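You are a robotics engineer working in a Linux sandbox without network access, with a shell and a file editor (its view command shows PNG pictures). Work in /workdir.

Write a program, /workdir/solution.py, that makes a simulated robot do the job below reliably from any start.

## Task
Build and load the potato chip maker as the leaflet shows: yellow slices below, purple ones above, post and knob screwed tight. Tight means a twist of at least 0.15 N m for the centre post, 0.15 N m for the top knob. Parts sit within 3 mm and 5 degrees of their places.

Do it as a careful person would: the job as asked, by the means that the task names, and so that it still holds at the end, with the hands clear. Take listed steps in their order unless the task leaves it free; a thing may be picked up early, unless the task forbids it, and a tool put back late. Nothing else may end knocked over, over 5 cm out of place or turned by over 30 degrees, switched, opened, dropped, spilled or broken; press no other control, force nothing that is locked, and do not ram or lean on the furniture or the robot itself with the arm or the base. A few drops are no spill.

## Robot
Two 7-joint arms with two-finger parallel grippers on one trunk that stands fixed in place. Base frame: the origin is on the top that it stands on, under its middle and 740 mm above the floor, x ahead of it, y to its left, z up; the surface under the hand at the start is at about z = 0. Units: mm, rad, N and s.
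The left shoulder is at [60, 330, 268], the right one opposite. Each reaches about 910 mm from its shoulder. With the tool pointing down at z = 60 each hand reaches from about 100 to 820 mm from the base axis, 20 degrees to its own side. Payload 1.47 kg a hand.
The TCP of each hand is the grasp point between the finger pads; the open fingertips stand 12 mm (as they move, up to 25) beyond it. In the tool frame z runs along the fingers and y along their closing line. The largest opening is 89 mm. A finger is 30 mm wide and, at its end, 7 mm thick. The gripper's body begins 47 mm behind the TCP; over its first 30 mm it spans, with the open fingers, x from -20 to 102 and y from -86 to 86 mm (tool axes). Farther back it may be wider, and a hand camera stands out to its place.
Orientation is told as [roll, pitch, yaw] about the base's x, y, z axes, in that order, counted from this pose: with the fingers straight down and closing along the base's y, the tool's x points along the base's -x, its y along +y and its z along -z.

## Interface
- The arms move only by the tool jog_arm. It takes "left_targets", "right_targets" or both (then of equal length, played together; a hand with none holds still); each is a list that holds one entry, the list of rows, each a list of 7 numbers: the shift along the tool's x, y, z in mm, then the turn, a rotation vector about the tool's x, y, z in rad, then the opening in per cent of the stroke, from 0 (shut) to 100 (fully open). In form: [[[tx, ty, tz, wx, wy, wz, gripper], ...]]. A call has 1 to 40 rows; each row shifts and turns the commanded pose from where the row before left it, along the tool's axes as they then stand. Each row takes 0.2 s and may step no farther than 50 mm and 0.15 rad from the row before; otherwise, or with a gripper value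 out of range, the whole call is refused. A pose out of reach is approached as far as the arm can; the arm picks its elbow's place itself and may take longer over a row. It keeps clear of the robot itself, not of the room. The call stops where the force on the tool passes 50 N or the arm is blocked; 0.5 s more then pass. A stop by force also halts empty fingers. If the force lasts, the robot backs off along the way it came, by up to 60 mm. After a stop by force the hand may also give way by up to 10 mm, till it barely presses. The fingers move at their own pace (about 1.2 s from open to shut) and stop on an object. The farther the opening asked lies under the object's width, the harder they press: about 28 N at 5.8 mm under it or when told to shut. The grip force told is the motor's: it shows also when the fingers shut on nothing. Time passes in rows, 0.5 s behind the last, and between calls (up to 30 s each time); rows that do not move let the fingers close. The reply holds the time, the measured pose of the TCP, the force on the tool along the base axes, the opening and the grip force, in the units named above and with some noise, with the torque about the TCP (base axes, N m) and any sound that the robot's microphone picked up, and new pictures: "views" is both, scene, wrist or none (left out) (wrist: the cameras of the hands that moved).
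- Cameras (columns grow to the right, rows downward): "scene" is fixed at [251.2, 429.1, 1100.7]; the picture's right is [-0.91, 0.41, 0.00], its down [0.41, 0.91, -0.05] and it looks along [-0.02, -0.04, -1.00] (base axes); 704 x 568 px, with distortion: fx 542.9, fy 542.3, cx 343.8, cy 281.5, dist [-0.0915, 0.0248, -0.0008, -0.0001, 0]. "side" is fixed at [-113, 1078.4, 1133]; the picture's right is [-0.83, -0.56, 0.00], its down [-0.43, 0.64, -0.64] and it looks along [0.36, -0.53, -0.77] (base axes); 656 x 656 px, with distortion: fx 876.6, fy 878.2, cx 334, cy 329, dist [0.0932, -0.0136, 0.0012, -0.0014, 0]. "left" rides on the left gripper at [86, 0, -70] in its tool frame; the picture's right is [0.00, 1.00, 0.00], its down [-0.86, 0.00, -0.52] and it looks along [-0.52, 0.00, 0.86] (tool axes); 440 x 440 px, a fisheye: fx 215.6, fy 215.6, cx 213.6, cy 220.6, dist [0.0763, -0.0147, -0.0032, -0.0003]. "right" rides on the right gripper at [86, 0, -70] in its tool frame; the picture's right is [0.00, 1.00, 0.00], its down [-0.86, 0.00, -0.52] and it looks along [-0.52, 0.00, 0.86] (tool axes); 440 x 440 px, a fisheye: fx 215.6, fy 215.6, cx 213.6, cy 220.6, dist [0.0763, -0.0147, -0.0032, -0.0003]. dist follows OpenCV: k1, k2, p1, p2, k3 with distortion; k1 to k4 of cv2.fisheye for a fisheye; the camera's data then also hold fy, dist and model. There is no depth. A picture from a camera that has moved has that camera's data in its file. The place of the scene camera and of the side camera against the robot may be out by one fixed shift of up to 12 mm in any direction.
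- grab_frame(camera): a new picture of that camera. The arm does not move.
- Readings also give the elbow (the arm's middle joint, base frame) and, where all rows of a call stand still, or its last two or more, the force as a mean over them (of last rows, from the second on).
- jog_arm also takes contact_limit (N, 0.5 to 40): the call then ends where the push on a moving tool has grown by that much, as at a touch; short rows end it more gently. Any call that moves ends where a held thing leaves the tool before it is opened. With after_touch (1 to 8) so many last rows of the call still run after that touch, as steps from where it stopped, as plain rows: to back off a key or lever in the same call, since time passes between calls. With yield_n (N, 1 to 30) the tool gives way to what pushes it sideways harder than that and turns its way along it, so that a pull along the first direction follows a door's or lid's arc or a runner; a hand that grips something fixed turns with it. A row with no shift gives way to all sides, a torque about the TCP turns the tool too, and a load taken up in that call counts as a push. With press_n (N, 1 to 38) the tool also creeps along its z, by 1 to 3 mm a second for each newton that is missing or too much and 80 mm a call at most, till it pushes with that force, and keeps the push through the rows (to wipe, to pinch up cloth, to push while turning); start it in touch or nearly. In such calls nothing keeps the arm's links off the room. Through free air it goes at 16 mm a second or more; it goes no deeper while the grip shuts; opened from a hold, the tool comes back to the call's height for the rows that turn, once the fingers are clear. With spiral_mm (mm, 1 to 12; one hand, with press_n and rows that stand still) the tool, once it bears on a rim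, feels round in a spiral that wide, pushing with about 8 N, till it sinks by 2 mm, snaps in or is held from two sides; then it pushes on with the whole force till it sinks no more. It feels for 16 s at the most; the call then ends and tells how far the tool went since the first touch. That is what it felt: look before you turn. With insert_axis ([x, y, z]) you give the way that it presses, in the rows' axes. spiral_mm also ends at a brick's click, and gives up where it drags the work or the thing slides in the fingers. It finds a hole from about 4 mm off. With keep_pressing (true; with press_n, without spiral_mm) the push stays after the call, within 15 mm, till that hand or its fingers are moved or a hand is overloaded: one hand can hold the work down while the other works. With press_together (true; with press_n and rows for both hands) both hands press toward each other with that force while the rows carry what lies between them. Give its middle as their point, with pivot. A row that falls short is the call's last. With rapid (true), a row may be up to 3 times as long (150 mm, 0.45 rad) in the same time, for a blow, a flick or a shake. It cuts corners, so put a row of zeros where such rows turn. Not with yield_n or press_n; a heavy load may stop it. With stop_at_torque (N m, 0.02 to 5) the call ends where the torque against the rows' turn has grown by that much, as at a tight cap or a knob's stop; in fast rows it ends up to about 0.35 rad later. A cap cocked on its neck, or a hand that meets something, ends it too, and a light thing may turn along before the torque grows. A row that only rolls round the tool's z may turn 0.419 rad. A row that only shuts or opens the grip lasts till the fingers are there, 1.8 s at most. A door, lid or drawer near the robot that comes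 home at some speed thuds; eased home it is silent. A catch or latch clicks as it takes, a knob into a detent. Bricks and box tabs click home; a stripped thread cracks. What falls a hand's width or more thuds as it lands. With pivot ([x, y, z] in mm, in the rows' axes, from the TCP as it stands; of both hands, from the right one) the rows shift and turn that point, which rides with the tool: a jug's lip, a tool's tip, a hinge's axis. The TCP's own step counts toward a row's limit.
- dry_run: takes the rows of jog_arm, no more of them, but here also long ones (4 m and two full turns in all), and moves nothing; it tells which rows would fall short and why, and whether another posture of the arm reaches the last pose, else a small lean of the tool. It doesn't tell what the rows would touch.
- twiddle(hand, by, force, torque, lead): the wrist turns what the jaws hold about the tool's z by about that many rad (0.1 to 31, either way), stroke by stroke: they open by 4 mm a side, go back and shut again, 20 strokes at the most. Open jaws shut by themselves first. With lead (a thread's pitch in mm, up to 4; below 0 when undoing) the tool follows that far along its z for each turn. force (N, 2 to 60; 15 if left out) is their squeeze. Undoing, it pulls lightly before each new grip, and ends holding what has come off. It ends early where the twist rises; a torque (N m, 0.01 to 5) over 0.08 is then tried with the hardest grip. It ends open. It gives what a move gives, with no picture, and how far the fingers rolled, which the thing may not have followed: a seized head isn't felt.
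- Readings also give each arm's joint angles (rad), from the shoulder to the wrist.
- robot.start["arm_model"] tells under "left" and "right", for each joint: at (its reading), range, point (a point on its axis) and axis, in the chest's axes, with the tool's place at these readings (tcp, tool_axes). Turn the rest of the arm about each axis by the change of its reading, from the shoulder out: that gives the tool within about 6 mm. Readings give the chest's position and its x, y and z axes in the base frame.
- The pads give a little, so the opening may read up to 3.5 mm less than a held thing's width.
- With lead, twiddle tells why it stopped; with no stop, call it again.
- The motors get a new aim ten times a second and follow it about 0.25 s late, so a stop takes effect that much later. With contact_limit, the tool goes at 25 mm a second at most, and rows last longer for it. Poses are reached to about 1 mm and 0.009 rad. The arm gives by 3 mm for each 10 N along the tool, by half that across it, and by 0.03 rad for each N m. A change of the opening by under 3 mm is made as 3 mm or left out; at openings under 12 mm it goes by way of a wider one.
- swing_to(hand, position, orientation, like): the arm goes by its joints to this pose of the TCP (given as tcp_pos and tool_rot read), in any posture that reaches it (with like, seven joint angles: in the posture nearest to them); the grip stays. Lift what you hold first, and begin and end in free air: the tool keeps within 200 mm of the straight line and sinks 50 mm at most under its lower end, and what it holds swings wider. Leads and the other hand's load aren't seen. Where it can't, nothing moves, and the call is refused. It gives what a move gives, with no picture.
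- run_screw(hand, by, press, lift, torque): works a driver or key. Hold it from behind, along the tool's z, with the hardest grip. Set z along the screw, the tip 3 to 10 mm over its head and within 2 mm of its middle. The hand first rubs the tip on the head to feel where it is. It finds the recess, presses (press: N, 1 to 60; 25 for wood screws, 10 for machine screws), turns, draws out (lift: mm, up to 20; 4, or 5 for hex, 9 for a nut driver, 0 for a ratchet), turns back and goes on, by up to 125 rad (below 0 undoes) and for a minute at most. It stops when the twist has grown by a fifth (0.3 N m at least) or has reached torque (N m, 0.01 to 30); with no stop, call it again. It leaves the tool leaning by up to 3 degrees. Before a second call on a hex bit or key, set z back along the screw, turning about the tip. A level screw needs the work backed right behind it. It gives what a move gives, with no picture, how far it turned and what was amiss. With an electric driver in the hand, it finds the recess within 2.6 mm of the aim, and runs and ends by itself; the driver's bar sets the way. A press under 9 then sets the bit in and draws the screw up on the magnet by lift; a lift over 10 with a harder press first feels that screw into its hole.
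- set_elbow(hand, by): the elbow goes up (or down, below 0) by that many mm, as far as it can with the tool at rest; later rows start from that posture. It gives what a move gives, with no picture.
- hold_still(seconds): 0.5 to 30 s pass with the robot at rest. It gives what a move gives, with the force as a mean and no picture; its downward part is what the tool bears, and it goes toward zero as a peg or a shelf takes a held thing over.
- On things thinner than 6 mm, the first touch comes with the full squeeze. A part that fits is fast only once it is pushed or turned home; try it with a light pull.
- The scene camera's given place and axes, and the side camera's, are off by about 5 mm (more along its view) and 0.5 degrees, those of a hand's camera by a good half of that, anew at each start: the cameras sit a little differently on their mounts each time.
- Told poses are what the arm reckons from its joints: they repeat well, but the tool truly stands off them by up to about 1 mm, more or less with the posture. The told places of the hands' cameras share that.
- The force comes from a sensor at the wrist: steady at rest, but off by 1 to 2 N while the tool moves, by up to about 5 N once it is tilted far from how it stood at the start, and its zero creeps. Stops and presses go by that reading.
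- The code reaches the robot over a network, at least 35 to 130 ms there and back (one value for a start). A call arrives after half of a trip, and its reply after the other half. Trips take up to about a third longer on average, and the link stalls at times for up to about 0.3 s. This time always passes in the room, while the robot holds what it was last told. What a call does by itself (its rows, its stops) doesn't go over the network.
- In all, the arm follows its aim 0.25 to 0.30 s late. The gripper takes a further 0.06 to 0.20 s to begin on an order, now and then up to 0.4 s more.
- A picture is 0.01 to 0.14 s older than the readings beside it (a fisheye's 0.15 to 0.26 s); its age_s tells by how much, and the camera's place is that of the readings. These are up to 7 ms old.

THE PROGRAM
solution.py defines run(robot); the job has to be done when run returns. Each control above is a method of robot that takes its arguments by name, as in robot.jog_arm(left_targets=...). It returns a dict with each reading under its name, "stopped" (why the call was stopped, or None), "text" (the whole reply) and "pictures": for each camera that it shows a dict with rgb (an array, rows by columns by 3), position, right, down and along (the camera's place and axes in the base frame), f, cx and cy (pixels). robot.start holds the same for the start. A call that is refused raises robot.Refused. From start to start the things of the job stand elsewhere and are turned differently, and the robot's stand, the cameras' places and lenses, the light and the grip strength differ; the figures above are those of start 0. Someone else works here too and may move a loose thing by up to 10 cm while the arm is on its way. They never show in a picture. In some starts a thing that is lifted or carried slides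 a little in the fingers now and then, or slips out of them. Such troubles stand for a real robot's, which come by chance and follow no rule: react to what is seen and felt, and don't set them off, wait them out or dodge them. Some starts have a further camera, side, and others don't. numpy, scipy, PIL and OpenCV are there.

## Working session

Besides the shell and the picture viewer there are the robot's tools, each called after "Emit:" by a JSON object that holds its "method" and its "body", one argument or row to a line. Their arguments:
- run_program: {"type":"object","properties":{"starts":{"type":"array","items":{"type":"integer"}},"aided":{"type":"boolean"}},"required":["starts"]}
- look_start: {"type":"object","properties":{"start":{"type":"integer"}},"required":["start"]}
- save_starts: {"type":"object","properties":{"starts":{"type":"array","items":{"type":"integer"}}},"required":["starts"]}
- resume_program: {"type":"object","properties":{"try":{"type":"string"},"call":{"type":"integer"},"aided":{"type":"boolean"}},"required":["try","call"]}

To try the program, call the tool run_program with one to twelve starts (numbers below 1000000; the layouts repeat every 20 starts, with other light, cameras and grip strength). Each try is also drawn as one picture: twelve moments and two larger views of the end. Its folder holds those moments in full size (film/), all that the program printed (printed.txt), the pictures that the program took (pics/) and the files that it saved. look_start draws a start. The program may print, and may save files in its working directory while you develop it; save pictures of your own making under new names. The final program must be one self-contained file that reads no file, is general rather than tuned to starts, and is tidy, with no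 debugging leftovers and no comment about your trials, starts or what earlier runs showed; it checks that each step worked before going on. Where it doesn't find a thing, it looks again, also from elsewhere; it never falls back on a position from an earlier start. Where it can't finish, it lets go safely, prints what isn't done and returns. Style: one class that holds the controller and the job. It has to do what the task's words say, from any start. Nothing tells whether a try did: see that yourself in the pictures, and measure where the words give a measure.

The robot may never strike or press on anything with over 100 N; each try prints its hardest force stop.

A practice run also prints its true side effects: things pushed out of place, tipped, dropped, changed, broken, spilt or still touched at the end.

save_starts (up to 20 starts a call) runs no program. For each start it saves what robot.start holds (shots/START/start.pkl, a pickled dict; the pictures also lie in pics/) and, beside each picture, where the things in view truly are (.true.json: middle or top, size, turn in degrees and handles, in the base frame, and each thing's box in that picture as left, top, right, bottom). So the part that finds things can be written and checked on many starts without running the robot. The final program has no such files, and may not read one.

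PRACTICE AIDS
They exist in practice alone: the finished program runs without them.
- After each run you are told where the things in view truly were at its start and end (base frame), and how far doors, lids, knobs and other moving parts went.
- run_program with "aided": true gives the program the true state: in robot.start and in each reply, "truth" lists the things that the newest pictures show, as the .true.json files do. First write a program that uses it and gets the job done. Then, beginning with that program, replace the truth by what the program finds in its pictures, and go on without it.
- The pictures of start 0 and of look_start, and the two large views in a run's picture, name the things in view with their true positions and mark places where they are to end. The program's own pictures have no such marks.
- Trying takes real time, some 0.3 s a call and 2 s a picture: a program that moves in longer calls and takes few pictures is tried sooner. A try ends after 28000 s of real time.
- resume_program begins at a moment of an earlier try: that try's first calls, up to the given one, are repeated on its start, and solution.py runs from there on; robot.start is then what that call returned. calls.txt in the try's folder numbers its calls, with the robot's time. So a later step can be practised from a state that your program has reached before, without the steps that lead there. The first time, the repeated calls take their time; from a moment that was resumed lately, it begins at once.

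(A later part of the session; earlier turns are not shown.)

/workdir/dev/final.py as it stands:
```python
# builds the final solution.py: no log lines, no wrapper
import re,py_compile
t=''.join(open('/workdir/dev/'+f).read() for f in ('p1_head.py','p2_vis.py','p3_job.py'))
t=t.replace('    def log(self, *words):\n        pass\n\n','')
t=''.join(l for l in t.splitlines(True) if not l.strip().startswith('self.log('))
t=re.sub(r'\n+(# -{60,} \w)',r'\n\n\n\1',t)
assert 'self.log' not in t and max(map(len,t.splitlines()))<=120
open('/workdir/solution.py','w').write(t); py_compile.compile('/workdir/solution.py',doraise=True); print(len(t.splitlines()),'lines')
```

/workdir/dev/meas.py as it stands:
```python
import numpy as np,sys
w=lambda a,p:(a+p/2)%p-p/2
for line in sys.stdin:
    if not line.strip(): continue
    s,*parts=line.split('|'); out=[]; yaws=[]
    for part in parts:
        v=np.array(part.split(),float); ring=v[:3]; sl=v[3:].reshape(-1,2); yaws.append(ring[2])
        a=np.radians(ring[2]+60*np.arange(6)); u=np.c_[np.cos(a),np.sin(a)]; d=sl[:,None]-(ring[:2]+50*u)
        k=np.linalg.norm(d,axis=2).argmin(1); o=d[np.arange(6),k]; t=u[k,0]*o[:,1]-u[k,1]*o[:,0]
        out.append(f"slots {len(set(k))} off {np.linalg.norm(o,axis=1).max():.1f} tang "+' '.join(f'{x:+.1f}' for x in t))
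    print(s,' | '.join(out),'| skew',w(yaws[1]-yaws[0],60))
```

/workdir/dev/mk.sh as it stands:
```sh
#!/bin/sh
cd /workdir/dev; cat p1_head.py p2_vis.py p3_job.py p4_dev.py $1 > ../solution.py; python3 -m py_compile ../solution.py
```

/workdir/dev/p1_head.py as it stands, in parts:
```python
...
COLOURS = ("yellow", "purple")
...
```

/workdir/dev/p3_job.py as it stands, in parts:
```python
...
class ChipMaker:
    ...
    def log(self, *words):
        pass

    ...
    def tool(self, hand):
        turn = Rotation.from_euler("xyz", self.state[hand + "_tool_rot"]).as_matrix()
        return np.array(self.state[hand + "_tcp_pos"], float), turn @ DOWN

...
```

```bash
cd /workdir && cp dev/final_v11.py solution.py; for d in runs/139_start*; do echo $d; grep -h "slice down\|error\|leans\|SETBACK" $d/log.txt | cut -c1-120; done
```

```text
runs/139_start1020
[36 56.9] leans [None, None, None, None, None, None]
[37 58.0] leans [None, None, None, None, None, None]
[56 85.9] error 1.8
[61 92.1] slice down 2 0.0 0.0 slid [0.01 1.8  2.  ] [ 0.1 -0.3 -0. ] [0.1, 0.0, -0.1]
[75 112.0] error -1.8
[80 118.2] slice down 3 0.0 0.6 slid [-0.02 -1.8   2.5 ] [-0.5  0.3 -0.6] [0.0, 0.3, -0.2]
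[95 139.5] error 2.2
[100 145.6] slice down 1 0.0 0.1 slid [0.   2.19 1.5 ] [-0.3  0.5 -0.1] [-0.2, -0.1, 0.2]
[116 169.3] error -2.2
[121 175.5] slice down 4 0.0 0.25 slid [ 0.01 -2.21  1.75] [ 0.6 -0.1 -0.2] [-0.1, -0.1, 0.3]
[138 198.5] error 1.5
[143 204.6] slice down 0 0.0 0.5 slid [0.  1.5 1.5] [-0.3  0.2 -0.5] [-0.1, -0.1, 0.6]
[160 226.9] error -1.5
[165 233.0] slice down 5 0.0 0.75 slid [ 0.   -1.5   1.25] [ 0.  -0.7 -0.8] [0.0, -0.1, 0.1]
[171 241.0] leans [-0.009, -0.026, -0.026, 0.013, 0.022, 0.009]
runs/139_start1026
[44 74.6] leans [None, None, None, None, None, None]
[45 75.6] leans [None, None, None, None, None, None]
[67 107.5] error 1.8
[69 111.0] slice down 5 0.0 -0.75 slid [0.   1.8  0.75] [-0.5  0.3  0.8] [0.4, 0.0, 0.1]
[86 134.3] error -1.8
[88 137.9] slice down 0 0.0 -0.45 slid [-0.   -1.8   0.75] [-0.5 -0.6  0.4] [0.3, 0.8, -0.4]
[103 160.2] error 2.2
[108 166.2] slice down 1 0.0 0.9 slid [0.  2.2 0.5] [ 0.2 -0.4 -0.9] [0.5, 0.1, -0.1]
[125 192.3] error -2.2
[130 198.3] slice down 4 0.0 0.35 slid [ 0.   -2.2   0.25] [-0.1 -0.1 -0.3] [0.7, 0.0, 0.1]
[144 218.2] error 1.5
[149 224.2] slice down 2 0.0 0.7 slid [-0.   1.5 -0.5] [ 0.3 -0.2 -0.7] [0.5, -0.1, 0.1]
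[164 245.0] error -1.5
[169 251.0] slice down 3 0.0 0.0 slid [-0.  -1.5 -0. ] [ 0.  -0.2 -0. ] [0.5, 0.3, 2.3]
[175 258.3] leans [0.026, 0.022, 0.031, -0.022, -0.026, -0.013]
```

```bash
cd /workdir && cat > dev/h_nudge.py <<'EOF'


def dev_hook(job):
    global held_middle
    real = held_middle
    errors = {'yellow': [2.6, -2.6, 3.0, -3.0, 0, 0], 'purple': [1.6, -1.6, 2.1, -2.1, 2.6, -2.6]}
    def fake(view, tool, middle, colour):
        e = errors[colour][len(job.filled[COLOURS.index(colour)])] * (job.tries == 0); job.log('error', e)
        return real(view, tool, middle, colour) + e * tool[1][:, 1]
    held_middle = fake
EOF
sh dev/mk.sh h_nudge.py && echo built
```

```text
built
```

Emit:
{"method": "run_program", "body": {
  "starts": [1020,1026],
  "aided": true
}}

```text
start 1020: the program ran to its end; ended at 983 s after 636 calls; force stops 0; side effects: none; picture: runs/140_start1020/film.png
truly, at the start (base frame, mm): drip dish middle [322.0, 311.0, 21.0], turned 58.0 degrees; slotted ring middle [239.0, -54.0, 13.0], turned -89.0 degrees; yellow potato slice middle [214.0, 578.0, 28.0], turned -93.0 degrees; yellow potato slice middle [258.0, 576.0, 28.0], turned -93.0 degrees; yellow potato slice middle [302.0, 574.0, 28.0], turned -93.0 degrees; yellow potato slice middle [345.0, 571.0, 28.0], turned -93.0 degrees; yellow potato slice middle [389.0, 569.0, 28.0], turned -93.0 degrees; yellow potato slice middle [433.0, 567.0, 28.0], turned -93.0 degrees; slotted ring middle [389.0, 37.0, 13.0], turned -89.0 degrees; purple potato slice middle [218.0, 658.0, 28.0], turned -93.0 degrees; purple potato slice middle [262.0, 656.0, 28.0], turned -93.0 degrees; purple potato slice middle [306.0, 654.0, 28.0], turned -93.0 degrees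; purple potato slice middle [350.0, 651.0, 28.0], turned -93.0 degrees; purple potato slice middle [394.0, 649.0, 28.0], turned -93.0 degrees; purple potato slice middle [438.0, 646.0, 28.0], turned -93.0 degrees; centre post middle [405.0, -93.0, 49.0], turned 91.0 degrees
truly, at the end (base frame, mm): drip dish middle [321.0, 311.0, 21.0], turned 58.0 degrees; slotted ring middle [322.0, 311.0, 19.0], turned -35.0 degrees; yellow potato slice middle [364.0, 281.0, 35.0], turned 145.0 degrees; yellow potato slice middle [369.0, 332.0, 35.0], turned -155.0 degrees; yellow potato slice middle [327.0, 361.0, 35.0], turned -94.0 degrees; yellow potato slice middle [318.0, 259.0, 35.0], turned 85.0 degrees; yellow potato slice middle [283.0, 339.0, 35.0], turned 144.0 degrees; yellow potato slice middle [279.0, 291.0, 35.0], turned -155.0 degrees; slotted ring middle [322.0, 310.0, 95.0], turned -34.0 degrees; purple potato slice middle [363.0, 281.0, 111.0], turned 146.0 degrees; purple potato slice middle [367.0, 332.0, 111.0], turned -154.0 degrees; purple potato slice middle [318.0, 259.0, 111.0], turned 85.0 degrees; purple potato slice middle [325.0, 360.0, 111.0], turned -96.0 degrees; purple potato slice middle [278.0, 288.0, 111.0], turned -154.0 degrees; purple potato slice middle [281.0, 338.0, 111.0], turned 146.0 degrees; centre post middle [321.0, 311.0, 72.0], turned 140.0 degrees
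The post is tight at 0.43 N m.
The knob is tight at 0.30 N m.
Setback: the slice did not go into its slot.

start 1026: the program ran to its end; ended at 1017 s after 655 calls; force stops 0; side effects: none; picture: runs/140_start1026/film.png
truly, at the start (base frame, mm): drip dish middle [289.0, -122.0, 21.0], turned 165.0 degrees; slotted ring middle [158.0, -586.0, 13.0], turned -104.0 degrees; yellow potato slice middle [190.0, 77.0, 28.0], turned -92.0 degrees; yellow potato slice middle [234.0, 75.0, 28.0], turned -92.0 degrees; yellow potato slice middle [278.0, 74.0, 28.0], turned -92.0 degrees; yellow potato slice middle [322.0, 73.0, 28.0], turned -92.0 degrees; yellow potato slice middle [366.0, 72.0, 28.0], turned -92.0 degrees; yellow potato slice middle [410.0, 71.0, 28.0], turned -92.0 degrees; slotted ring middle [325.0, -535.0, 13.0], turned -104.0 degrees; purple potato slice middle [192.0, 157.0, 28.0], turned -92.0 degrees; purple potato slice middle [236.0, 155.0, 28.0], turned -92.0 degrees; purple potato slice middle [280.0, 154.0, 28.0], turned -92.0 degrees; purple potato slice middle [324.0, 153.0, 28.0], turned -92.0 degrees; purple potato slice middle [368.0, 152.0, 28.0], turned -92.0 degrees; purple potato slice middle [412.0, 151.0, 28.0], turned -92.0 degrees; centre post middle [308.0, -665.0, 49.0], turned 76.0 degrees
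truly, at the end (base frame, mm): drip dish middle [289.0, -122.0, 21.0], turned 166.0 degrees; slotted ring middle [289.0, -123.0, 19.0], turned 26.0 degrees; yellow potato slice middle [329.0, -150.0, 35.0], turned -34.0 degrees; yellow potato slice middle [287.0, -171.0, 35.0], turned -94.0 degrees; yellow potato slice middle [333.0, -102.0, 35.0], turned 27.0 degrees; yellow potato slice middle [243.0, -145.0, 35.0], turned 27.0 degrees; yellow potato slice middle [247.0, -95.0, 35.0], turned -34.0 degrees; yellow potato slice middle [293.0, -72.0, 35.0], turned -93.0 degrees; slotted ring middle [288.0, -121.0, 95.0], turned -32.0 degrees; purple potato slice middle [331.0, -149.0, 111.0], turned -32.0 degrees; purple potato slice middle [286.0, -169.0, 111.0], turned -94.0 degrees; purple potato slice middle [331.0, -99.0, 111.0], turned 28.0 degrees; purple potato slice middle [242.0, -144.0, 111.0], turned 28.0 degrees; purple potato slice middle [290.0, -69.0, 111.0], turned -93.0 degrees; purple potato slice middle [245.0, -93.0, 111.0], turned -32.0 degrees; centre post middle [289.0, -122.0, 72.0], turned 157.0 degrees
The post is tight at 0.36 N m.
The knob is tight at 0.30 N m.
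```

```bash
cd /workdir && cp dev/final_v11.py solution.py; for d in runs/140_start*; do echo $d; grep -h "slice down\|error\|leans\|SETBACK" $d/log.txt | cut -c1-120; done
```

```text
runs/140_start1020
[36 57.4] leans [None, None, None, None, None, None]
[37 58.4] leans [None, None, None, None, None, None]
[53 82.2] error 2.6
[55 85.8] slice down 3 0.0 -0.35 slid [0.   2.6  2.25] [0.  0.3 0.4] [0.0, -0.1, -0.1]
[72 108.5] error -2.6
[77 114.7] slice down 2 0.0 0.0 slid [-0.   -2.59  2.  ] [-0.4 -1.  -0. ] [-0.1, -0.2, 0.0]
[91 136.2] error 3.0
[94 140.2] slice down 4 0.0 11.55 slid [0.01 3.   1.75] [ -0.2  -0.5 -11.6] [-0.3, -0.2, 0.4]
[99 146.1] slice down 4 1.0 0.25 slid [0.01 3.   1.75] [ 0.6  1.1 -0.3] [-0.1, 0.1, 0.4]
[116 169.2] error -3.0
[119 173.1] slice down 1 0.0 11.5 slid [-0.  -3.   1.5] [  0.4   0.2 -11.5] [0.0, -0.1, 0.3]
[123 177.5] slice down 1 1.0 11.4 slid [-0.  -3.   1.5] [  0.1   1.5 -11.4] [-0.3, 0.0, 0.6]
[126 181.6] slice down 1 -1.0 0.2 slid [-0.  -3.   1.5] [-0.2 -0.7 -0.2] [-0.4, 0.1, 0.2]
[143 203.3] error 0
[148 209.4] slice down 0 0.0 -0.6 slid [-0. -0.  1.] [0.6 0.7 0.6] [-0.3, 0.2, 0.2]
[162 229.4] error 0
[167 235.5] slice down 5 0.0 -0.15 slid [-0.    0.    0.75] [0.  0.1 0.1] [0.0, -0.1, 0.3]
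[173 244.2] leans [-0.017, -0.022, -0.031, -0.004, 0.022, 0.017]
[262 409.9] leans [-0.017, -0.017, -0.035, -0.004, 0.022, 0.017]
[295 459.3] leans [None, None, None, None, None, None]
[457 737.6] leans [None, None, None, None, None, None]
[472 760.0] error 1.6
[478 768.2] slice down 2 0.0 -0.2 slid [0.  1.6 2. ] [-0.4  0.7  0.2] [-0.2, -0.4, 0.2]
[495 790.1] error -1.6
[503 800.9] slice down 3 0.0 0.6 slid [ 0.  -1.6  1.5] [-0.6 -0.4 -0.6] [-1.6, 1.7, 0.9]
[517 819.9] error 2.1
[521 826.9] slice down 1 0.0 1.7 slid [-0.   2.1  1. ] [-0.   0.5 -1.7] [2.5, -0.9, 1.4]
[535 846.9] error -2.1
[539 854.2] slice down 4 0.0 1.6 slid [ 0.  -2.1  1. ] [-0.2 -0.9 -1.6] [1.4, -0.6, -0.1]
[556 877.2] error 2.6
[560 882.0] slice down 0 0.0 12.5 slid [-0.   2.6  0.5] [ -0.5  -0.3 -12.5] [-0.4, -0.3, 0.6]
[565 887.8] slice down 0 1.0 -0.0 slid [-0.   2.6  0.5] [-0.2  1.7  0. ] [-0.2, -0.5, 0.3]
[582 911.2] error -2.6
[587 916.6] slice down 5 0.0 12.45 slid [-0.   -2.6   0.25] [ -0.4  -0.2 -12.5] [-0.6, -0.2, 0.6]
[591 920.9] slice down 5 1.0 12.65 slid [-0.   -2.6   0.25] [ -0.1   0.7 -12.7] [-0.5, -0.3, 0.7]
[594 924.3] slice down 5 -1.0 12.85 slid [-0.   -2.6   0.25] [ -0.2  -0.4 -12.9] [-0.7, -0.2, 0.4]
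[594 924.3] SETBACK the slice did not go into its slot
[597 927.8] error -0.0
[602 934.0] slice down 5 0.0 0.05 slid [0.   0.   0.25] [ 0.1 -0.2 -0.1] [-0.4, -0.3, 0.1]
[607 940.6] leans [0.004, -0.127, -0.026, 0.004, -0.061, 0.0]
[633 977.0] leans [0.004, -0.017, -0.017, 0.004, 0.017, 0.0]
runs/140_start1026
[41 68.1] leans [None, None, None, None, None, None]
[42 69.1] leans [None, None, None, None, None, None]
[61 97.2] error 2.6
[64 101.1] slice down 5 0.0 12.2 slid [0.  2.6 1. ] [  0.2  -0.2 -12.2] [0.2, 0.0, 0.5]
[66 104.3] slice down 5 1.0 -0.3 slid [0.  2.6 1. ] [0.2 1.6 0.3] [0.1, 0.0, -0.1]
[83 125.9] error -2.6
[86 130.1] slice down 0 0.0 12.6 slid [-0.  -2.6  0.5] [  0.1   0.3 -12.6] [0.1, 0.4, 0.5]
[89 133.7] slice down 0 1.0 12.6 slid [-0.  -2.6  0.5] [ -0.1   1.  -12.6] [0.4, 0.4, 0.2]
[94 139.2] slice down 0 -1.0 0.2 slid [-0.  -2.6  0.5] [-0.  -0.1 -0.2] [0.4, 0.3, 0.0]
[111 163.1] error 3.0
[116 168.8] slice down 1 0.0 12.3 slid [0.  3.  0.5] [ -0.5   0.1 -12.3] [0.5, 0.2, 0.6]
[119 172.8] slice down 1 1.0 0.2 slid [0.  3.  0.5] [-0.6  1.6 -0.2] [0.4, 0.0, -0.4]
[134 195.9] error -3.0
[139 201.8] slice down 4 0.0 -0.15 slid [-0.   -3.    0.25] [ 0.2 -0.2  0.2] [0.6, 0.0, 0.0]
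[154 225.4] error 0
[157 229.8] slice down 2 0.0 0.1 slid [-0.  0.  0.] [-0.4 -0.3 -0.1] [0.7, 0.0, -0.3]
[172 250.0] error 0
[174 253.6] slice down 3 0.0 -0.45 slid [0.   0.   0.75] [-0.6  0.2  0.4] [0.6, -0.1, -0.3]
[180 260.9] leans [0.013, 0.013, 0.026, -0.017, -0.031, -0.017]
[301 466.2] leans [0.013, 0.013, 0.026, -0.017, -0.026, -0.013]
[338 520.2] leans [None, None, None, None, None, None]
[513 818.6] leans [None, None, None, None, None, None]
[529 840.2] error 1.6
[531 843.8] slice down 1 0.0 0.9 slid [-0.   1.6 -0. ] [ 0.1  0.6 -0.9] [0.2, -0.2, -0.7]
[548 866.9] error -1.6
[555 875.8] slice down 0 0.0 1.6 slid [ 0.  -1.6 -0.5] [-0.1 -0.1 -1.6] [2.7, 0.1, 0.2]
[569 896.0] error 2.1
[575 902.2] slice down 2 0.0 11.0 slid [ 0.   2.1 -1. ] [  0.3   0.7 -11. ] [0.6, -0.5, -0.8]
[580 908.0] slice down 2 1.0 0.9 slid [ 0.   2.1 -1. ] [ 0.1  1.6 -0.9] [0.0, 0.7, 1.5]
[597 932.5] error -2.1
[601 939.5] slice down 5 0.0 1.05 slid [ 0.   -2.1  -0.25] [-0.4 -0.1 -1. ] [-0.8, 2.9, 0.0]
[615 961.3] error 2.6
[623 972.0] slice down 3 0.0 1.4 slid [-0.   2.6 -1. ] [-0.   0.9 -1.4] [-2.8, 0.8, 0.1]
[637 992.1] error -2.6
[640 996.2] slice down 4 0.0 12.47 slid [-0.  -2.6 -1. ] [  0.3  -0.4 -12.5] [0.9, 1.7, -0.3]
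[645 1001.4] slice down 4 1.0 14.17 slid [-0.  -2.6 -1. ] [ -0.5   1.2 -14.2] [0.3, 0.7, -0.1]
[647 1004.9] slice down 4 -1.0 1.27 slid [-0.  -2.6 -1. ] [-0.2 -1.4 -1.3] [0.7, 1.4, 0.2]
[652 1011.1] leans [0.009, 0.0, 0.004, 0.017, -0.013, -0.022]
```

```bash
cd /workdir && python3 dev/final.py && cmp solution.py dev/final_v11.py && echo clean-v11
```

```text
1756 lines
clean-v11
```

Emit:
{"method": "run_program", "body": {
  "starts": [1050,1051,1052,1053,1054,1055,1056,1057,1058,1059]
}}

```text
start 1050: the program ran to its end; ended at 920 s after 580 calls; force stops 0; side effects: none; picture: runs/141_start1050/film.png
truly, at the start (base frame, mm): drip dish middle [288.0, 358.0, 21.0], turned 31.0 degrees; slotted ring middle [177.0, -52.0, 13.0], turned -92.0 degrees; yellow potato slice middle [165.0, 613.0, 28.0], turned -89.0 degrees; yellow potato slice middle [209.0, 614.0, 28.0], turned -89.0 degrees; yellow potato slice middle [253.0, 615.0, 28.0], turned -89.0 degrees; yellow potato slice middle [297.0, 615.0, 28.0], turned -89.0 degrees; yellow potato slice middle [341.0, 616.0, 28.0], turned -89.0 degrees; yellow potato slice middle [385.0, 617.0, 28.0], turned -89.0 degrees; slotted ring middle [331.0, 32.0, 13.0], turned -92.0 degrees; purple potato slice middle [164.0, 693.0, 28.0], turned -89.0 degrees; purple potato slice middle [208.0, 694.0, 28.0], turned -89.0 degrees; purple potato slice middle [252.0, 695.0, 28.0], turned -89.0 degrees; purple potato slice middle [296.0, 695.0, 28.0], turned -89.0 degrees; purple potato slice middle [340.0, 696.0, 28.0], turned -89.0 degrees; purple potato slice middle [384.0, 697.0, 28.0], turned -89.0 degrees; centre post middle [340.0, -99.0, 49.0], turned 88.0 degrees
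truly, at the end (base frame, mm): drip dish middle [288.0, 359.0, 21.0], turned 31.0 degrees; slotted ring middle [289.0, 360.0, 19.0], turned -83.0 degrees; yellow potato slice middle [329.0, 390.0, 35.0], turned -143.0 degrees; yellow potato slice middle [335.0, 341.0, 35.0], turned 157.0 degrees; yellow potato slice middle [283.0, 410.0, 35.0], turned -83.0 degrees; yellow potato slice middle [294.0, 310.0, 35.0], turned 97.0 degrees; yellow potato slice middle [241.0, 380.0, 35.0], turned 157.0 degrees; yellow potato slice middle [250.0, 331.0, 35.0], turned -143.0 degrees; slotted ring middle [289.0, 359.0, 95.0], turned -22.0 degrees; purple potato slice middle [337.0, 339.0, 111.0], turned 158.0 degrees; purple potato slice middle [329.0, 390.0, 111.0], turned -142.0 degrees; purple potato slice middle [296.0, 308.0, 111.0], turned 99.0 degrees; purple potato slice middle [282.0, 410.0, 111.0], turned -82.0 degrees; purple potato slice middle [251.0, 329.0, 111.0], turned -142.0 degrees; purple potato slice middle [244.0, 377.0, 111.0], turned 158.0 degrees; centre post middle [288.0, 359.0, 72.0], turned 137.0 degrees
The post is tight at 0.33 N m.
The knob is tight at 0.30 N m.

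start 1051: the program ran to its end; ended at 1046 s after 656 calls; force stops 0; side effects: none; picture: runs/141_start1051/film.png
truly, at the start (base frame, mm): drip dish middle [340.0, 137.0, 21.0], turned 78.0 degrees; slotted ring middle [234.0, -412.0, 13.0], turned -87.0 degrees; yellow potato slice middle [226.0, 325.0, 28.0], turned -88.0 degrees; yellow potato slice middle [270.0, 326.0, 28.0], turned -88.0 degrees; yellow potato slice middle [313.0, 328.0, 28.0], turned -88.0 degrees; yellow potato slice middle [357.0, 329.0, 28.0], turned -88.0 degrees; yellow potato slice middle [401.0, 331.0, 28.0], turned -88.0 degrees; yellow potato slice middle [445.0, 332.0, 28.0], turned -88.0 degrees; slotted ring middle [380.0, -316.0, 13.0], turned -87.0 degrees; purple potato slice middle [223.0, 405.0, 28.0], turned -88.0 degrees; purple potato slice middle [267.0, 406.0, 28.0], turned -88.0 degrees; purple potato slice middle [311.0, 407.0, 28.0], turned -88.0 degrees; purple potato slice middle [355.0, 409.0, 28.0], turned -88.0 degrees; purple potato slice middle [399.0, 410.0, 28.0], turned -88.0 degrees; purple potato slice middle [443.0, 412.0, 28.0], turned -88.0 degrees; centre post middle [401.0, -445.0, 49.0], turned 93.0 degrees
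truly, at the end (base frame, mm): drip dish middle [340.0, 137.0, 21.0], turned 79.0 degrees; slotted ring middle [340.0, 137.0, 19.0], turned -4.0 degrees; yellow potato slice middle [392.0, 133.0, 35.0], turned 176.0 degrees; yellow potato slice middle [363.0, 91.0, 35.0], turned -63.0 degrees; yellow potato slice middle [313.0, 95.0, 35.0], turned -124.0 degrees; yellow potato slice middle [369.0, 178.0, 35.0], turned 56.0 degrees; yellow potato slice middle [290.0, 140.0, 35.0], turned -4.0 degrees; yellow potato slice middle [318.0, 182.0, 35.0], turned -64.0 degrees; slotted ring middle [341.0, 137.0, 95.0], turned -64.0 degrees; purple potato slice middle [363.0, 94.0, 111.0], turned 117.0 degrees; purple potato slice middle [390.0, 134.0, 111.0], turned 176.0 degrees; purple potato slice middle [314.0, 95.0, 111.0], turned 57.0 degrees; purple potato slice middle [370.0, 179.0, 111.0], turned -124.0 degrees; purple potato slice middle [292.0, 140.0, 111.0], turned 176.0 degrees; purple potato slice middle [319.0, 180.0, 111.0], turned 116.0 degrees; centre post middle [340.0, 137.0, 72.0], turned 173.0 degrees
Setback: the right camera does not show its fingers well.
Setback: the right camera does not show its fingers well.
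Setback: the right camera does not show its fingers well.
Setback: the yellow slice slipped out of the fingers.
The post is tight at 0.30 N m.
The knob is tight at 0.31 N m.
Setback: the purple slice slipped out of the fingers.
Setback: the purple slice slipped out of the fingers.

start 1052: the program ran to its end; ended at 1036 s after 636 calls; force stops 0; side effects: none; picture: runs/141_start1052/film.png
truly, at the start (base frame, mm): drip dish middle [328.0, 284.0, 21.0], turned 170.0 degrees; slotted ring middle [267.0, -201.0, 13.0], turned -97.0 degrees; yellow potato slice middle [232.0, 568.0, 28.0], turned -96.0 degrees; yellow potato slice middle [276.0, 563.0, 28.0], turned -96.0 degrees; yellow potato slice middle [320.0, 559.0, 28.0], turned -96.0 degrees; yellow potato slice middle [364.0, 554.0, 28.0], turned -96.0 degrees; yellow potato slice middle [408.0, 550.0, 28.0], turned -96.0 degrees; yellow potato slice middle [451.0, 546.0, 28.0], turned -96.0 degrees; slotted ring middle [426.0, -129.0, 13.0], turned -97.0 degrees; purple potato slice middle [240.0, 647.0, 28.0], turned -96.0 degrees; purple potato slice middle [284.0, 643.0, 28.0], turned -96.0 degrees; purple potato slice middle [328.0, 638.0, 28.0], turned -96.0 degrees; purple potato slice middle [372.0, 634.0, 28.0], turned -96.0 degrees; purple potato slice middle [416.0, 630.0, 28.0], turned -96.0 degrees; purple potato slice middle [459.0, 625.0, 28.0], turned -96.0 degrees; centre post middle [426.0, -260.0, 49.0], turned 83.0 degrees
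truly, at the end (base frame, mm): drip dish middle [328.0, 285.0, 21.0], turned 170.0 degrees; slotted ring middle [327.0, 285.0, 95.0], turned -38.0 degrees; yellow potato slice middle [375.0, 302.0, 35.0], turned -160.0 degrees; yellow potato slice middle [367.0, 252.0, 35.0], turned 142.0 degrees; yellow potato slice middle [335.0, 334.0, 35.0], turned -99.0 degrees; yellow potato slice middle [319.0, 235.0, 35.0], turned 81.0 degrees; yellow potato slice middle [282.0, 266.0, 35.0], turned -159.0 degrees; yellow potato slice middle [290.0, 314.0, 35.0], turned 141.0 degrees; slotted ring middle [327.0, 284.0, 19.0], turned -39.0 degrees; purple potato slice middle [368.0, 254.0, 111.0], turned -38.0 degrees; purple potato slice middle [374.0, 305.0, 111.0], turned -158.0 degrees; purple potato slice middle [321.0, 234.0, 111.0], turned 81.0 degrees; purple potato slice middle [334.0, 336.0, 111.0], turned -98.0 degrees; purple potato slice middle [281.0, 267.0, 111.0], turned -158.0 degrees; purple potato slice middle [289.0, 316.0, 111.0], turned 142.0 degrees; centre post middle [328.0, 285.0, 72.0], turned 134.0 degrees
The post is tight at 0.34 N m.
The knob is tight at 0.30 N m.
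Setback: the purple slice slipped out of the fingers.

start 1053: the program ran to its end; ended at 1007 s after 606 calls; force stops 0; side effects: none; picture: runs/141_start1053/film.png
truly, at the start (base frame, mm): drip dish middle [332.0, 117.0, 21.0], turned -17.0 degrees; slotted ring middle [226.0, -305.0, 13.0], turned -91.0 degrees; yellow potato slice middle [230.0, 372.0, 28.0], turned -75.0 degrees; yellow potato slice middle [273.0, 384.0, 28.0], turned -75.0 degrees; yellow potato slice middle [315.0, 395.0, 28.0], turned -75.0 degrees; yellow potato slice middle [358.0, 406.0, 28.0], turned -75.0 degrees; yellow potato slice middle [400.0, 418.0, 28.0], turned -75.0 degrees; yellow potato slice middle [443.0, 429.0, 28.0], turned -75.0 degrees; slotted ring middle [378.0, -218.0, 13.0], turned -91.0 degrees; purple potato slice middle [210.0, 450.0, 28.0], turned -75.0 degrees; purple potato slice middle [252.0, 461.0, 28.0], turned -75.0 degrees; purple potato slice middle [295.0, 472.0, 28.0], turned -75.0 degrees; purple potato slice middle [337.0, 484.0, 28.0], turned -75.0 degrees; purple potato slice middle [380.0, 495.0, 28.0], turned -75.0 degrees; purple potato slice middle [422.0, 506.0, 28.0], turned -75.0 degrees; centre post middle [390.0, -348.0, 49.0], turned 89.0 degrees
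truly, at the end (base frame, mm): drip dish middle [332.0, 117.0, 21.0], turned -18.0 degrees; slotted ring middle [333.0, 116.0, 19.0], turned -67.0 degrees; yellow potato slice middle [353.0, 69.0, 35.0], turned 113.0 degrees; yellow potato slice middle [381.0, 111.0, 35.0], turned -7.0 degrees; yellow potato slice middle [304.0, 77.0, 35.0], turned -127.0 degrees; yellow potato slice middle [363.0, 157.0, 35.0], turned 53.0 degrees; yellow potato slice middle [284.0, 122.0, 35.0], turned -7.0 degrees; yellow potato slice middle [314.0, 162.0, 35.0], turned -67.0 degrees; slotted ring middle [333.0, 117.0, 95.0], turned -65.0 degrees; purple potato slice middle [354.0, 73.0, 111.0], turned 115.0 degrees; purple potato slice middle [384.0, 113.0, 111.0], turned 175.0 degrees; purple potato slice middle [304.0, 75.0, 111.0], turned 55.0 degrees; purple potato slice middle [362.0, 159.0, 111.0], turned -125.0 degrees; purple potato slice middle [284.0, 122.0, 111.0], turned 175.0 degrees; purple potato slice middle [313.0, 162.0, 111.0], turned 115.0 degrees; centre post middle [332.0, 117.0, 72.0], turned 138.0 degrees
Setback: the yellow slice slipped out of the fingers.
The post is tight at 0.31 N m.
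The knob is tight at 0.35 N m.

start 1054: the program ran to its end; ended at 950 s after 601 calls; force stops 0; side effects: none; picture: runs/141_start1054/film.png
truly, at the start (base frame, mm): drip dish middle [328.0, 3.0, 21.0], turned -93.0 degrees; slotted ring middle [236.0, -413.0, 13.0], turned -90.0 degrees; yellow potato slice middle [240.0, 294.0, 28.0], turned -85.0 degrees; yellow potato slice middle [284.0, 298.0, 28.0], turned -85.0 degrees; yellow potato slice middle [328.0, 302.0, 28.0], turned -85.0 degrees; yellow potato slice middle [372.0, 306.0, 28.0], turned -85.0 degrees; yellow potato slice middle [416.0, 310.0, 28.0], turned -85.0 degrees; yellow potato slice middle [459.0, 314.0, 28.0], turned -85.0 degrees; slotted ring middle [386.0, -322.0, 13.0], turned -90.0 degrees; purple potato slice middle [233.0, 374.0, 28.0], turned -85.0 degrees; purple potato slice middle [277.0, 378.0, 28.0], turned -85.0 degrees; purple potato slice middle [321.0, 382.0, 28.0], turned -85.0 degrees; purple potato slice middle [364.0, 386.0, 28.0], turned -85.0 degrees; purple potato slice middle [408.0, 390.0, 28.0], turned -85.0 degrees; purple potato slice middle [452.0, 394.0, 28.0], turned -85.0 degrees; centre post middle [401.0, -452.0, 49.0], turned 90.0 degrees
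truly, at the end (base frame, mm): drip dish middle [328.0, 3.0, 21.0], turned -93.0 degrees; slotted ring middle [328.0, 4.0, 19.0], turned -20.0 degrees; yellow potato slice middle [375.0, -13.0, 35.0], turned -21.0 degrees; yellow potato slice middle [337.0, -44.0, 35.0], turned -80.0 degrees; yellow potato slice middle [291.0, -27.0, 35.0], turned -140.0 degrees; yellow potato slice middle [366.0, 35.0, 35.0], turned 40.0 degrees; yellow potato slice middle [280.0, 21.0, 35.0], turned -21.0 degrees; yellow potato slice middle [320.0, 54.0, 35.0], turned -80.0 degrees; slotted ring middle [328.0, 4.0, 95.0], turned -20.0 degrees; purple potato slice middle [337.0, -45.0, 111.0], turned -80.0 degrees; purple potato slice middle [376.0, -14.0, 111.0], turned 159.0 degrees; purple potato slice middle [290.0, -29.0, 111.0], turned 40.0 degrees; purple potato slice middle [368.0, 37.0, 111.0], turned -140.0 degrees; purple potato slice middle [283.0, 21.0, 111.0], turned 160.0 degrees; purple potato slice middle [320.0, 52.0, 111.0], turned 100.0 degrees; centre post middle [328.0, 3.0, 72.0], turned 172.0 degrees
The post is tight at 0.46 N m.
The knob is tight at 0.40 N m.

start 1055: the program ran to its end; ended at 1001 s after 656 calls; force stops 0; side effects: none; picture: runs/141_start1055/film.png
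truly, at the start (base frame, mm): drip dish middle [348.0, 321.0, 21.0], turned -76.0 degrees; slotted ring middle [248.0, -60.0, 13.0], turned -92.0 degrees; yellow potato slice middle [234.0, 613.0, 28.0], turned -97.0 degrees; yellow potato slice middle [278.0, 608.0, 28.0], turned -97.0 degrees; yellow potato slice middle [322.0, 602.0, 28.0], turned -97.0 degrees; yellow potato slice middle [365.0, 597.0, 28.0], turned -97.0 degrees; yellow potato slice middle [409.0, 592.0, 28.0], turned -97.0 degrees; yellow potato slice middle [453.0, 587.0, 28.0], turned -97.0 degrees; slotted ring middle [402.0, 25.0, 13.0], turned -92.0 degrees; purple potato slice middle [244.0, 692.0, 28.0], turned -97.0 degrees; purple potato slice middle [287.0, 687.0, 28.0], turned -97.0 degrees; purple potato slice middle [331.0, 682.0, 28.0], turned -97.0 degrees; purple potato slice middle [375.0, 677.0, 28.0], turned -97.0 degrees; purple potato slice middle [419.0, 671.0, 28.0], turned -97.0 degrees; purple potato slice middle [462.0, 666.0, 28.0], turned -97.0 degrees; centre post middle [412.0, -105.0, 49.0], turned 88.0 degrees
truly, at the end (base frame, mm): drip dish middle [348.0, 321.0, 21.0], turned -76.0 degrees; slotted ring middle [349.0, 321.0, 95.0], turned -31.0 degrees; yellow potato slice middle [393.0, 295.0, 35.0], turned 149.0 degrees; yellow potato slice middle [394.0, 346.0, 35.0], turned -151.0 degrees; yellow potato slice middle [349.0, 270.0, 35.0], turned 89.0 degrees; yellow potato slice middle [350.0, 372.0, 35.0], turned -91.0 degrees; yellow potato slice middle [307.0, 297.0, 35.0], turned -151.0 degrees; yellow potato slice middle [308.0, 346.0, 35.0], turned 149.0 degrees; slotted ring middle [349.0, 321.0, 19.0], turned -31.0 degrees; purple potato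 slice middle [393.0, 295.0, 111.0], turned 149.0 degrees; purple potato slice middle [394.0, 345.0, 111.0], turned -151.0 degrees; purple potato slice middle [349.0, 270.0, 111.0], turned 89.0 degrees; purple potato slice middle [350.0, 371.0, 111.0], turned -90.0 degrees; purple potato slice middle [306.0, 297.0, 111.0], turned -151.0 degrees; purple potato slice middle [306.0, 346.0, 111.0], turned 149.0 degrees; centre post middle [348.0, 321.0, 72.0], turned 138.0 degrees
The post is tight at 0.30 N m.
Setback: the upper ring has turned on its stud.
Setback: the upper ring has turned on its stud.
The knob is tight at 0.31 N m.

start 1056: the program ran to its end; ended at 932 s after 576 calls; force stops 0; side effects: none; picture: runs/141_start1056/film.png
truly, at the start (base frame, mm): drip dish middle [286.0, 307.0, 21.0], turned -11.0 degrees; slotted ring middle [167.0, -130.0, 13.0], turned -88.0 degrees; yellow potato slice middle [179.0, 522.0, 28.0], turned -81.0 degrees; yellow potato slice middle [222.0, 529.0, 28.0], turned -81.0 degrees; yellow potato slice middle [266.0, 536.0, 28.0], turned -81.0 degrees; yellow potato slice middle [309.0, 543.0, 28.0], turned -81.0 degrees; yellow potato slice middle [353.0, 550.0, 28.0], turned -81.0 degrees; yellow potato slice middle [396.0, 557.0, 28.0], turned -81.0 degrees; slotted ring middle [315.0, -36.0, 13.0], turned -88.0 degrees; purple potato slice middle [166.0, 601.0, 28.0], turned -81.0 degrees; purple potato slice middle [210.0, 608.0, 28.0], turned -81.0 degrees; purple potato slice middle [253.0, 615.0, 28.0], turned -81.0 degrees; purple potato slice middle [297.0, 622.0, 28.0], turned -81.0 degrees; purple potato slice middle [340.0, 629.0, 28.0], turned -81.0 degrees; purple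 potato slice middle [383.0, 636.0, 28.0], turned -81.0 degrees; centre post middle [334.0, -165.0, 49.0], turned 92.0 degrees
truly, at the end (base frame, mm): drip dish middle [285.0, 306.0, 21.0], turned -11.0 degrees; slotted ring middle [286.0, 307.0, 19.0], turned -95.0 degrees; yellow potato slice middle [332.0, 329.0, 35.0], turned -155.0 degrees; yellow potato slice middle [328.0, 278.0, 35.0], turned 145.0 degrees; yellow potato slice middle [290.0, 358.0, 35.0], turned -96.0 degrees; yellow potato slice middle [281.0, 258.0, 35.0], turned 84.0 degrees; yellow potato slice middle [244.0, 337.0, 35.0], turned 144.0 degrees; yellow potato slice middle [242.0, 287.0, 35.0], turned -156.0 degrees; slotted ring middle [285.0, 307.0, 95.0], turned -32.0 degrees; purple potato slice middle [329.0, 280.0, 111.0], turned 148.0 degrees; purple potato slice middle [329.0, 331.0, 111.0], turned -151.0 degrees; purple potato slice middle [284.0, 256.0, 111.0], turned 88.0 degrees; purple potato slice middle [286.0, 357.0, 111.0], turned -92.0 degrees; purple potato slice middle [241.0, 284.0, 111.0], turned -152.0 degrees; purple potato slice middle [242.0, 333.0, 111.0], turned 148.0 degrees; top knob middle [285.0, 306.0, 118.0], turned 79.0 degrees
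Setback: the yellow slice slipped out of the fingers.
The post is tight at 0.39 N m.
Setback: the knob was moved.
The knob is tight at 0.28 N m.

start 1057: the program ran to its end; ended at 955 s after 573 calls; force stops 0; side effects: none; picture: runs/141_start1057/film.png
truly, at the start (base frame, mm): drip dish middle [362.0, -145.0, 21.0], turned -93.0 degrees; slotted ring middle [225.0, -593.0, 13.0], turned -83.0 degrees; yellow potato slice middle [232.0, 170.0, 28.0], turned -99.0 degrees; yellow potato slice middle [276.0, 163.0, 28.0], turned -99.0 degrees; yellow potato slice middle [319.0, 156.0, 28.0], turned -99.0 degrees; yellow potato slice middle [363.0, 149.0, 28.0], turned -99.0 degrees; yellow potato slice middle [406.0, 142.0, 28.0], turned -99.0 degrees; yellow potato slice middle [450.0, 135.0, 28.0], turned -99.0 degrees; slotted ring middle [363.0, -486.0, 13.0], turned -83.0 degrees; purple potato slice middle [245.0, 249.0, 28.0], turned -99.0 degrees; purple potato slice middle [289.0, 242.0, 28.0], turned -99.0 degrees; purple potato slice middle [332.0, 235.0, 28.0], turned -99.0 degrees; purple potato slice middle [375.0, 228.0, 28.0], turned -99.0 degrees; purple potato slice middle [419.0, 221.0, 28.0], turned -99.0 degrees; purple potato slice middle [462.0, 214.0, 28.0], turned -99.0 degrees; centre post middle [393.0, -613.0, 49.0], turned 97.0 degrees
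truly, at the end (base frame, mm): drip dish middle [361.0, -145.0, 21.0], turned -93.0 degrees; slotted ring middle [362.0, -145.0, 19.0], turned -27.0 degrees; yellow potato slice middle [405.0, -167.0, 35.0], turned -27.0 degrees; yellow potato slice middle [365.0, -193.0, 35.0], turned -87.0 degrees; yellow potato slice middle [403.0, -118.0, 35.0], turned 32.0 degrees; yellow potato slice middle [319.0, -172.0, 35.0], turned 33.0 degrees; yellow potato slice middle [317.0, -122.0, 35.0], turned -27.0 degrees; yellow potato slice middle [359.0, -94.0, 35.0], turned -88.0 degrees; slotted ring middle [360.0, -145.0, 95.0], turned -27.0 degrees; purple potato slice middle [363.0, -197.0, 111.0], turned -87.0 degrees; purple potato slice middle [403.0, -167.0, 111.0], turned -27.0 degrees; purple potato slice middle [317.0, -173.0, 111.0], turned 33.0 degrees; purple potato slice middle [401.0, -118.0, 111.0], turned 33.0 degrees; purple potato slice middle [315.0, -121.0, 111.0], turned -27.0 degrees; purple potato slice middle [357.0, -93.0, 111.0], turned -87.0 degrees; centre post middle [361.0, -145.0, 72.0], turned 147.0 degrees
The post is tight at 0.32 N m.
The knob is tight at 0.28 N m.

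start 1058: the program ran to its end; ended at 989 s after 606 calls; force stops 0; side effects: none; picture: runs/141_start1058/film.png
truly, at the start (base frame, mm): drip dish middle [343.0, 99.0, 21.0], turned 169.0 degrees; slotted ring middle [255.0, -406.0, 13.0], turned -92.0 degrees; yellow potato slice middle [244.0, 330.0, 28.0], turned -86.0 degrees; yellow potato slice middle [288.0, 333.0, 28.0], turned -86.0 degrees; yellow potato slice middle [332.0, 337.0, 28.0], turned -86.0 degrees; yellow potato slice middle [376.0, 340.0, 28.0], turned -86.0 degrees; yellow potato slice middle [419.0, 343.0, 28.0], turned -86.0 degrees; yellow potato slice middle [463.0, 347.0, 28.0], turned -86.0 degrees; slotted ring middle [407.0, -321.0, 13.0], turned -92.0 degrees; purple potato slice middle [238.0, 410.0, 28.0], turned -86.0 degrees; purple potato slice middle [282.0, 413.0, 28.0], turned -86.0 degrees; purple potato slice middle [326.0, 416.0, 28.0], turned -86.0 degrees; purple potato slice middle [370.0, 420.0, 28.0], turned -86.0 degrees; purple potato slice middle [413.0, 423.0, 28.0], turned -86.0 degrees; purple potato slice middle [457.0, 426.0, 28.0], turned -86.0 degrees; centre post middle [418.0, -451.0, 49.0], turned 88.0 degrees
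truly, at the end (base frame, mm): drip dish middle [342.0, 100.0, 21.0], turned 169.0 degrees; slotted ring middle [342.0, 100.0, 19.0], turned -10.0 degrees; yellow potato slice middle [391.0, 92.0, 35.0], turned 170.0 degrees; yellow potato slice middle [359.0, 55.0, 35.0], turned -70.0 degrees; yellow potato slice middle [311.0, 62.0, 35.0], turned -129.0 degrees; yellow potato slice middle [373.0, 137.0, 35.0], turned 50.0 degrees; yellow potato slice middle [292.0, 109.0, 35.0], turned -9.0 degrees; yellow potato slice middle [324.0, 148.0, 35.0], turned -69.0 degrees; slotted ring middle [342.0, 100.0, 95.0], turned -10.0 degrees; purple potato slice middle [389.0, 92.0, 111.0], turned 170.0 degrees; purple potato slice middle [359.0, 52.0, 111.0], turned 110.0 degrees; purple potato slice middle [375.0, 139.0, 111.0], turned -130.0 degrees; purple potato slice middle [310.0, 61.0, 111.0], turned 50.0 degrees; purple potato slice middle [324.0, 146.0, 111.0], turned 110.0 degrees; purple potato slice middle [293.0, 109.0, 111.0], turned 170.0 degrees; centre post middle [342.0, 100.0, 72.0], turned 167.0 degrees
The post is tight at 0.36 N m.
The knob is tight at 0.31 N m.

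start 1059: the program ran to its end; ended at 897 s after 583 calls; force stops 0; side effects: none; picture: runs/141_start1059/film.png
truly, at the start (base frame, mm): drip dish middle [324.0, 249.0, 21.0], turned 168.0 degrees; slotted ring middle [233.0, -208.0, 13.0], turned -94.0 degrees; yellow potato slice middle [232.0, 548.0, 28.0], turned -84.0 degrees; yellow potato slice middle [275.0, 553.0, 28.0], turned -84.0 degrees; yellow potato slice middle [319.0, 557.0, 28.0], turned -84.0 degrees; yellow potato slice middle [363.0, 562.0, 28.0], turned -84.0 degrees; yellow potato slice middle [407.0, 566.0, 28.0], turned -84.0 degrees; yellow potato slice middle [450.0, 571.0, 28.0], turned -84.0 degrees; slotted ring middle [390.0, -129.0, 13.0], turned -94.0 degrees; purple potato slice middle [223.0, 628.0, 28.0], turned -84.0 degrees; purple potato slice middle [267.0, 632.0, 28.0], turned -84.0 degrees; purple potato slice middle [311.0, 637.0, 28.0], turned -84.0 degrees; purple potato slice middle [355.0, 641.0, 28.0], turned -84.0 degrees; purple potato slice middle [399.0, 646.0, 28.0], turned -84.0 degrees; purple potato slice middle [442.0, 650.0, 28.0], turned -84.0 degrees; centre post middle [395.0, -260.0, 49.0], turned 86.0 degrees
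truly, at the end (base frame, mm): drip dish middle [323.0, 249.0, 21.0], turned 168.0 degrees; slotted ring middle [324.0, 249.0, 95.0], turned -44.0 degrees; yellow potato slice middle [360.0, 213.0, 35.0], turned 134.0 degrees; yellow potato slice middle [374.0, 262.0, 35.0], turned -166.0 degrees; yellow potato slice middle [310.0, 200.0, 35.0], turned 74.0 degrees; yellow potato slice middle [337.0, 298.0, 35.0], turned -106.0 degrees; yellow potato slice middle [277.0, 237.0, 35.0], turned -165.0 degrees; yellow potato slice middle [289.0, 284.0, 35.0], turned 135.0 degrees; slotted ring middle [324.0, 249.0, 19.0], turned -46.0 degrees; purple potato slice middle [360.0, 215.0, 111.0], turned 136.0 degrees; purple potato slice middle [373.0, 264.0, 111.0], turned -164.0 degrees; purple potato slice middle [312.0, 200.0, 111.0], turned 76.0 degrees; purple potato slice middle [336.0, 299.0, 111.0], turned -104.0 degrees; purple potato slice middle [277.0, 235.0, 111.0], turned -164.0 degrees; purple potato slice middle [288.0, 282.0, 111.0], turned 136.0 degrees; centre post middle [323.0, 249.0, 72.0], turned 106.0 degrees
The post is tight at 0.39 N m.
The knob is tight at 0.30 N m.
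Setback: the purple slice slipped out of the fingers.
```

```bash
cd /workdir && python3 dev/meas.py <<'EOF'
1050|289 360 -83 329 390 335 341 283 410 294 310 241 380 250 331|289 359 -22 337 339 329 390 296 308 282 410 251 329 244 377
1051|340 137 -4 392 133 363 91 313 95 369 178 290 140 318 182|341 137 -64 363 94 390 134 314 95 370 179 292 140 319 180
1052|327 284 -39 375 302 367 252 335 334 319 235 282 266 290 314|327 285 -38 368 254 374 305 321 234 334 336 281 267 289 316
1053|333 116 -67 353 69 381 111 304 77 363 157 284 122 314 162|333 117 -65 354 73 384 113 304 75 362 159 284 122 313 162
1054|328 4 -20 375 -13 337 -44 291 -27 366 35 280 21 320 54|328 4 -20 337 -45 376 -14 290 -29 368 37 283 21 320 52
1055|349 321 -31 393 295 394 346 349 270 350 372 307 297 308 346|349 321 -31 393 295 394 345 349 270 350 371 306 297 306 346
1056|286 307 -95 332 329 328 278 290 358 281 258 244 337 242 287|285 307 -32 329 280 329 331 284 256 286 357 241 284 242 333
1057|362 -145 -27 405 -167 365 -193 403 -118 319 -172 317 -122 359 -94|360 -145 -27 363 -197 403 -167 317 -173 401 -118 315 -121 357 -93
1058|342 100 -10 391 92 359 55 311 62 373 137 292 109 324 148|342 100 -10 389 92 359 52 375 139 310 61 324 146 293 109
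1059|324 249 -46 360 213 374 262 310 200 337 298 277 237 289 284|324 249 -44 360 215 373 264 312 200 336 299 277 235 288 282
EOF
grep -il "not done" runs/141_start*/printed.txt; cat runs/141_start*/printed.txt | grep -c slipped
```

```text
1050 slots 6 off 2.0 tang -0.1 +0.5 -0.1 -1.1 +0.3 -0.3 | slots 6 off 2.1 tang -0.6 -0.2 -0.2 -0.2 +0.2 +0.2 | skew 1.0
1051 slots 6 off 2.2 tang -0.4 +0.5 +1.1 -1.1 +0.5 +0.0 | slots 6 off 1.9 tang +0.9 +0.4 +1.1 -0.6 +0.4 +0.9 | skew 0.0
1052 slots 6 off 2.4 tang -0.4 +0.3 -0.1 -0.2 +0.7 -0.0 | slots 6 off 1.8 tang +0.8 +0.9 +1.2 +0.2 -0.5 -1.0 | skew 1.0
1053 slots 6 off 2.0 tang +0.0 +0.9 +0.3 +0.7 +0.0 -0.5 | slots 6 off 1.3 tang +0.4 +0.5 +0.3 +0.3 -0.7 -0.9 | skew 2.0
1054 slots 6 off 1.7 tang +0.1 +0.5 -0.0 -0.7 +0.4 -0.8 | slots 6 off 2.0 tang +0.4 -0.5 +0.9 -0.4 -0.6 -0.5 | skew 0.0
1055 slots 6 off 2.0 tang +0.4 +0.0 +0.9 -0.1 +0.6 -0.3 | slots 6 off 1.3 tang +0.4 -0.8 +0.9 -0.1 +0.1 +0.7 | skew 0.0
1056 slots 6 off 1.7 tang +0.5 +0.3 +0.5 -0.7 -0.5 -0.5 | slots 6 off 1.7 tang +0.4 +0.5 +0.8 +0.7 -0.3 +0.7 | skew 3.0
1057 slots 6 off 2.0 tang -0.1 +0.5 +0.3 -0.8 -0.1 +0.3 | slots 6 off 2.1 tang +0.3 -0.1 +0.1 +0.3 -1.0 +0.3 | skew 0.0
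1058 slots 6 off 2.0 tang +0.6 +0.6 +0.7 +0.0 -0.2 +0.5 | slots 6 off 2.3 tang +0.3 -0.4 -0.2 +0.6 +1.2 -0.4 | skew 0.0
1059 slots 6 off 1.7 tang +0.9 +0.5 +0.0 +1.0 +0.3 +0.9 | slots 6 off 1.7 tang +0.6 +0.9 +0.2 +0.5 +0.5 +1.3 | skew 2.0
7
```

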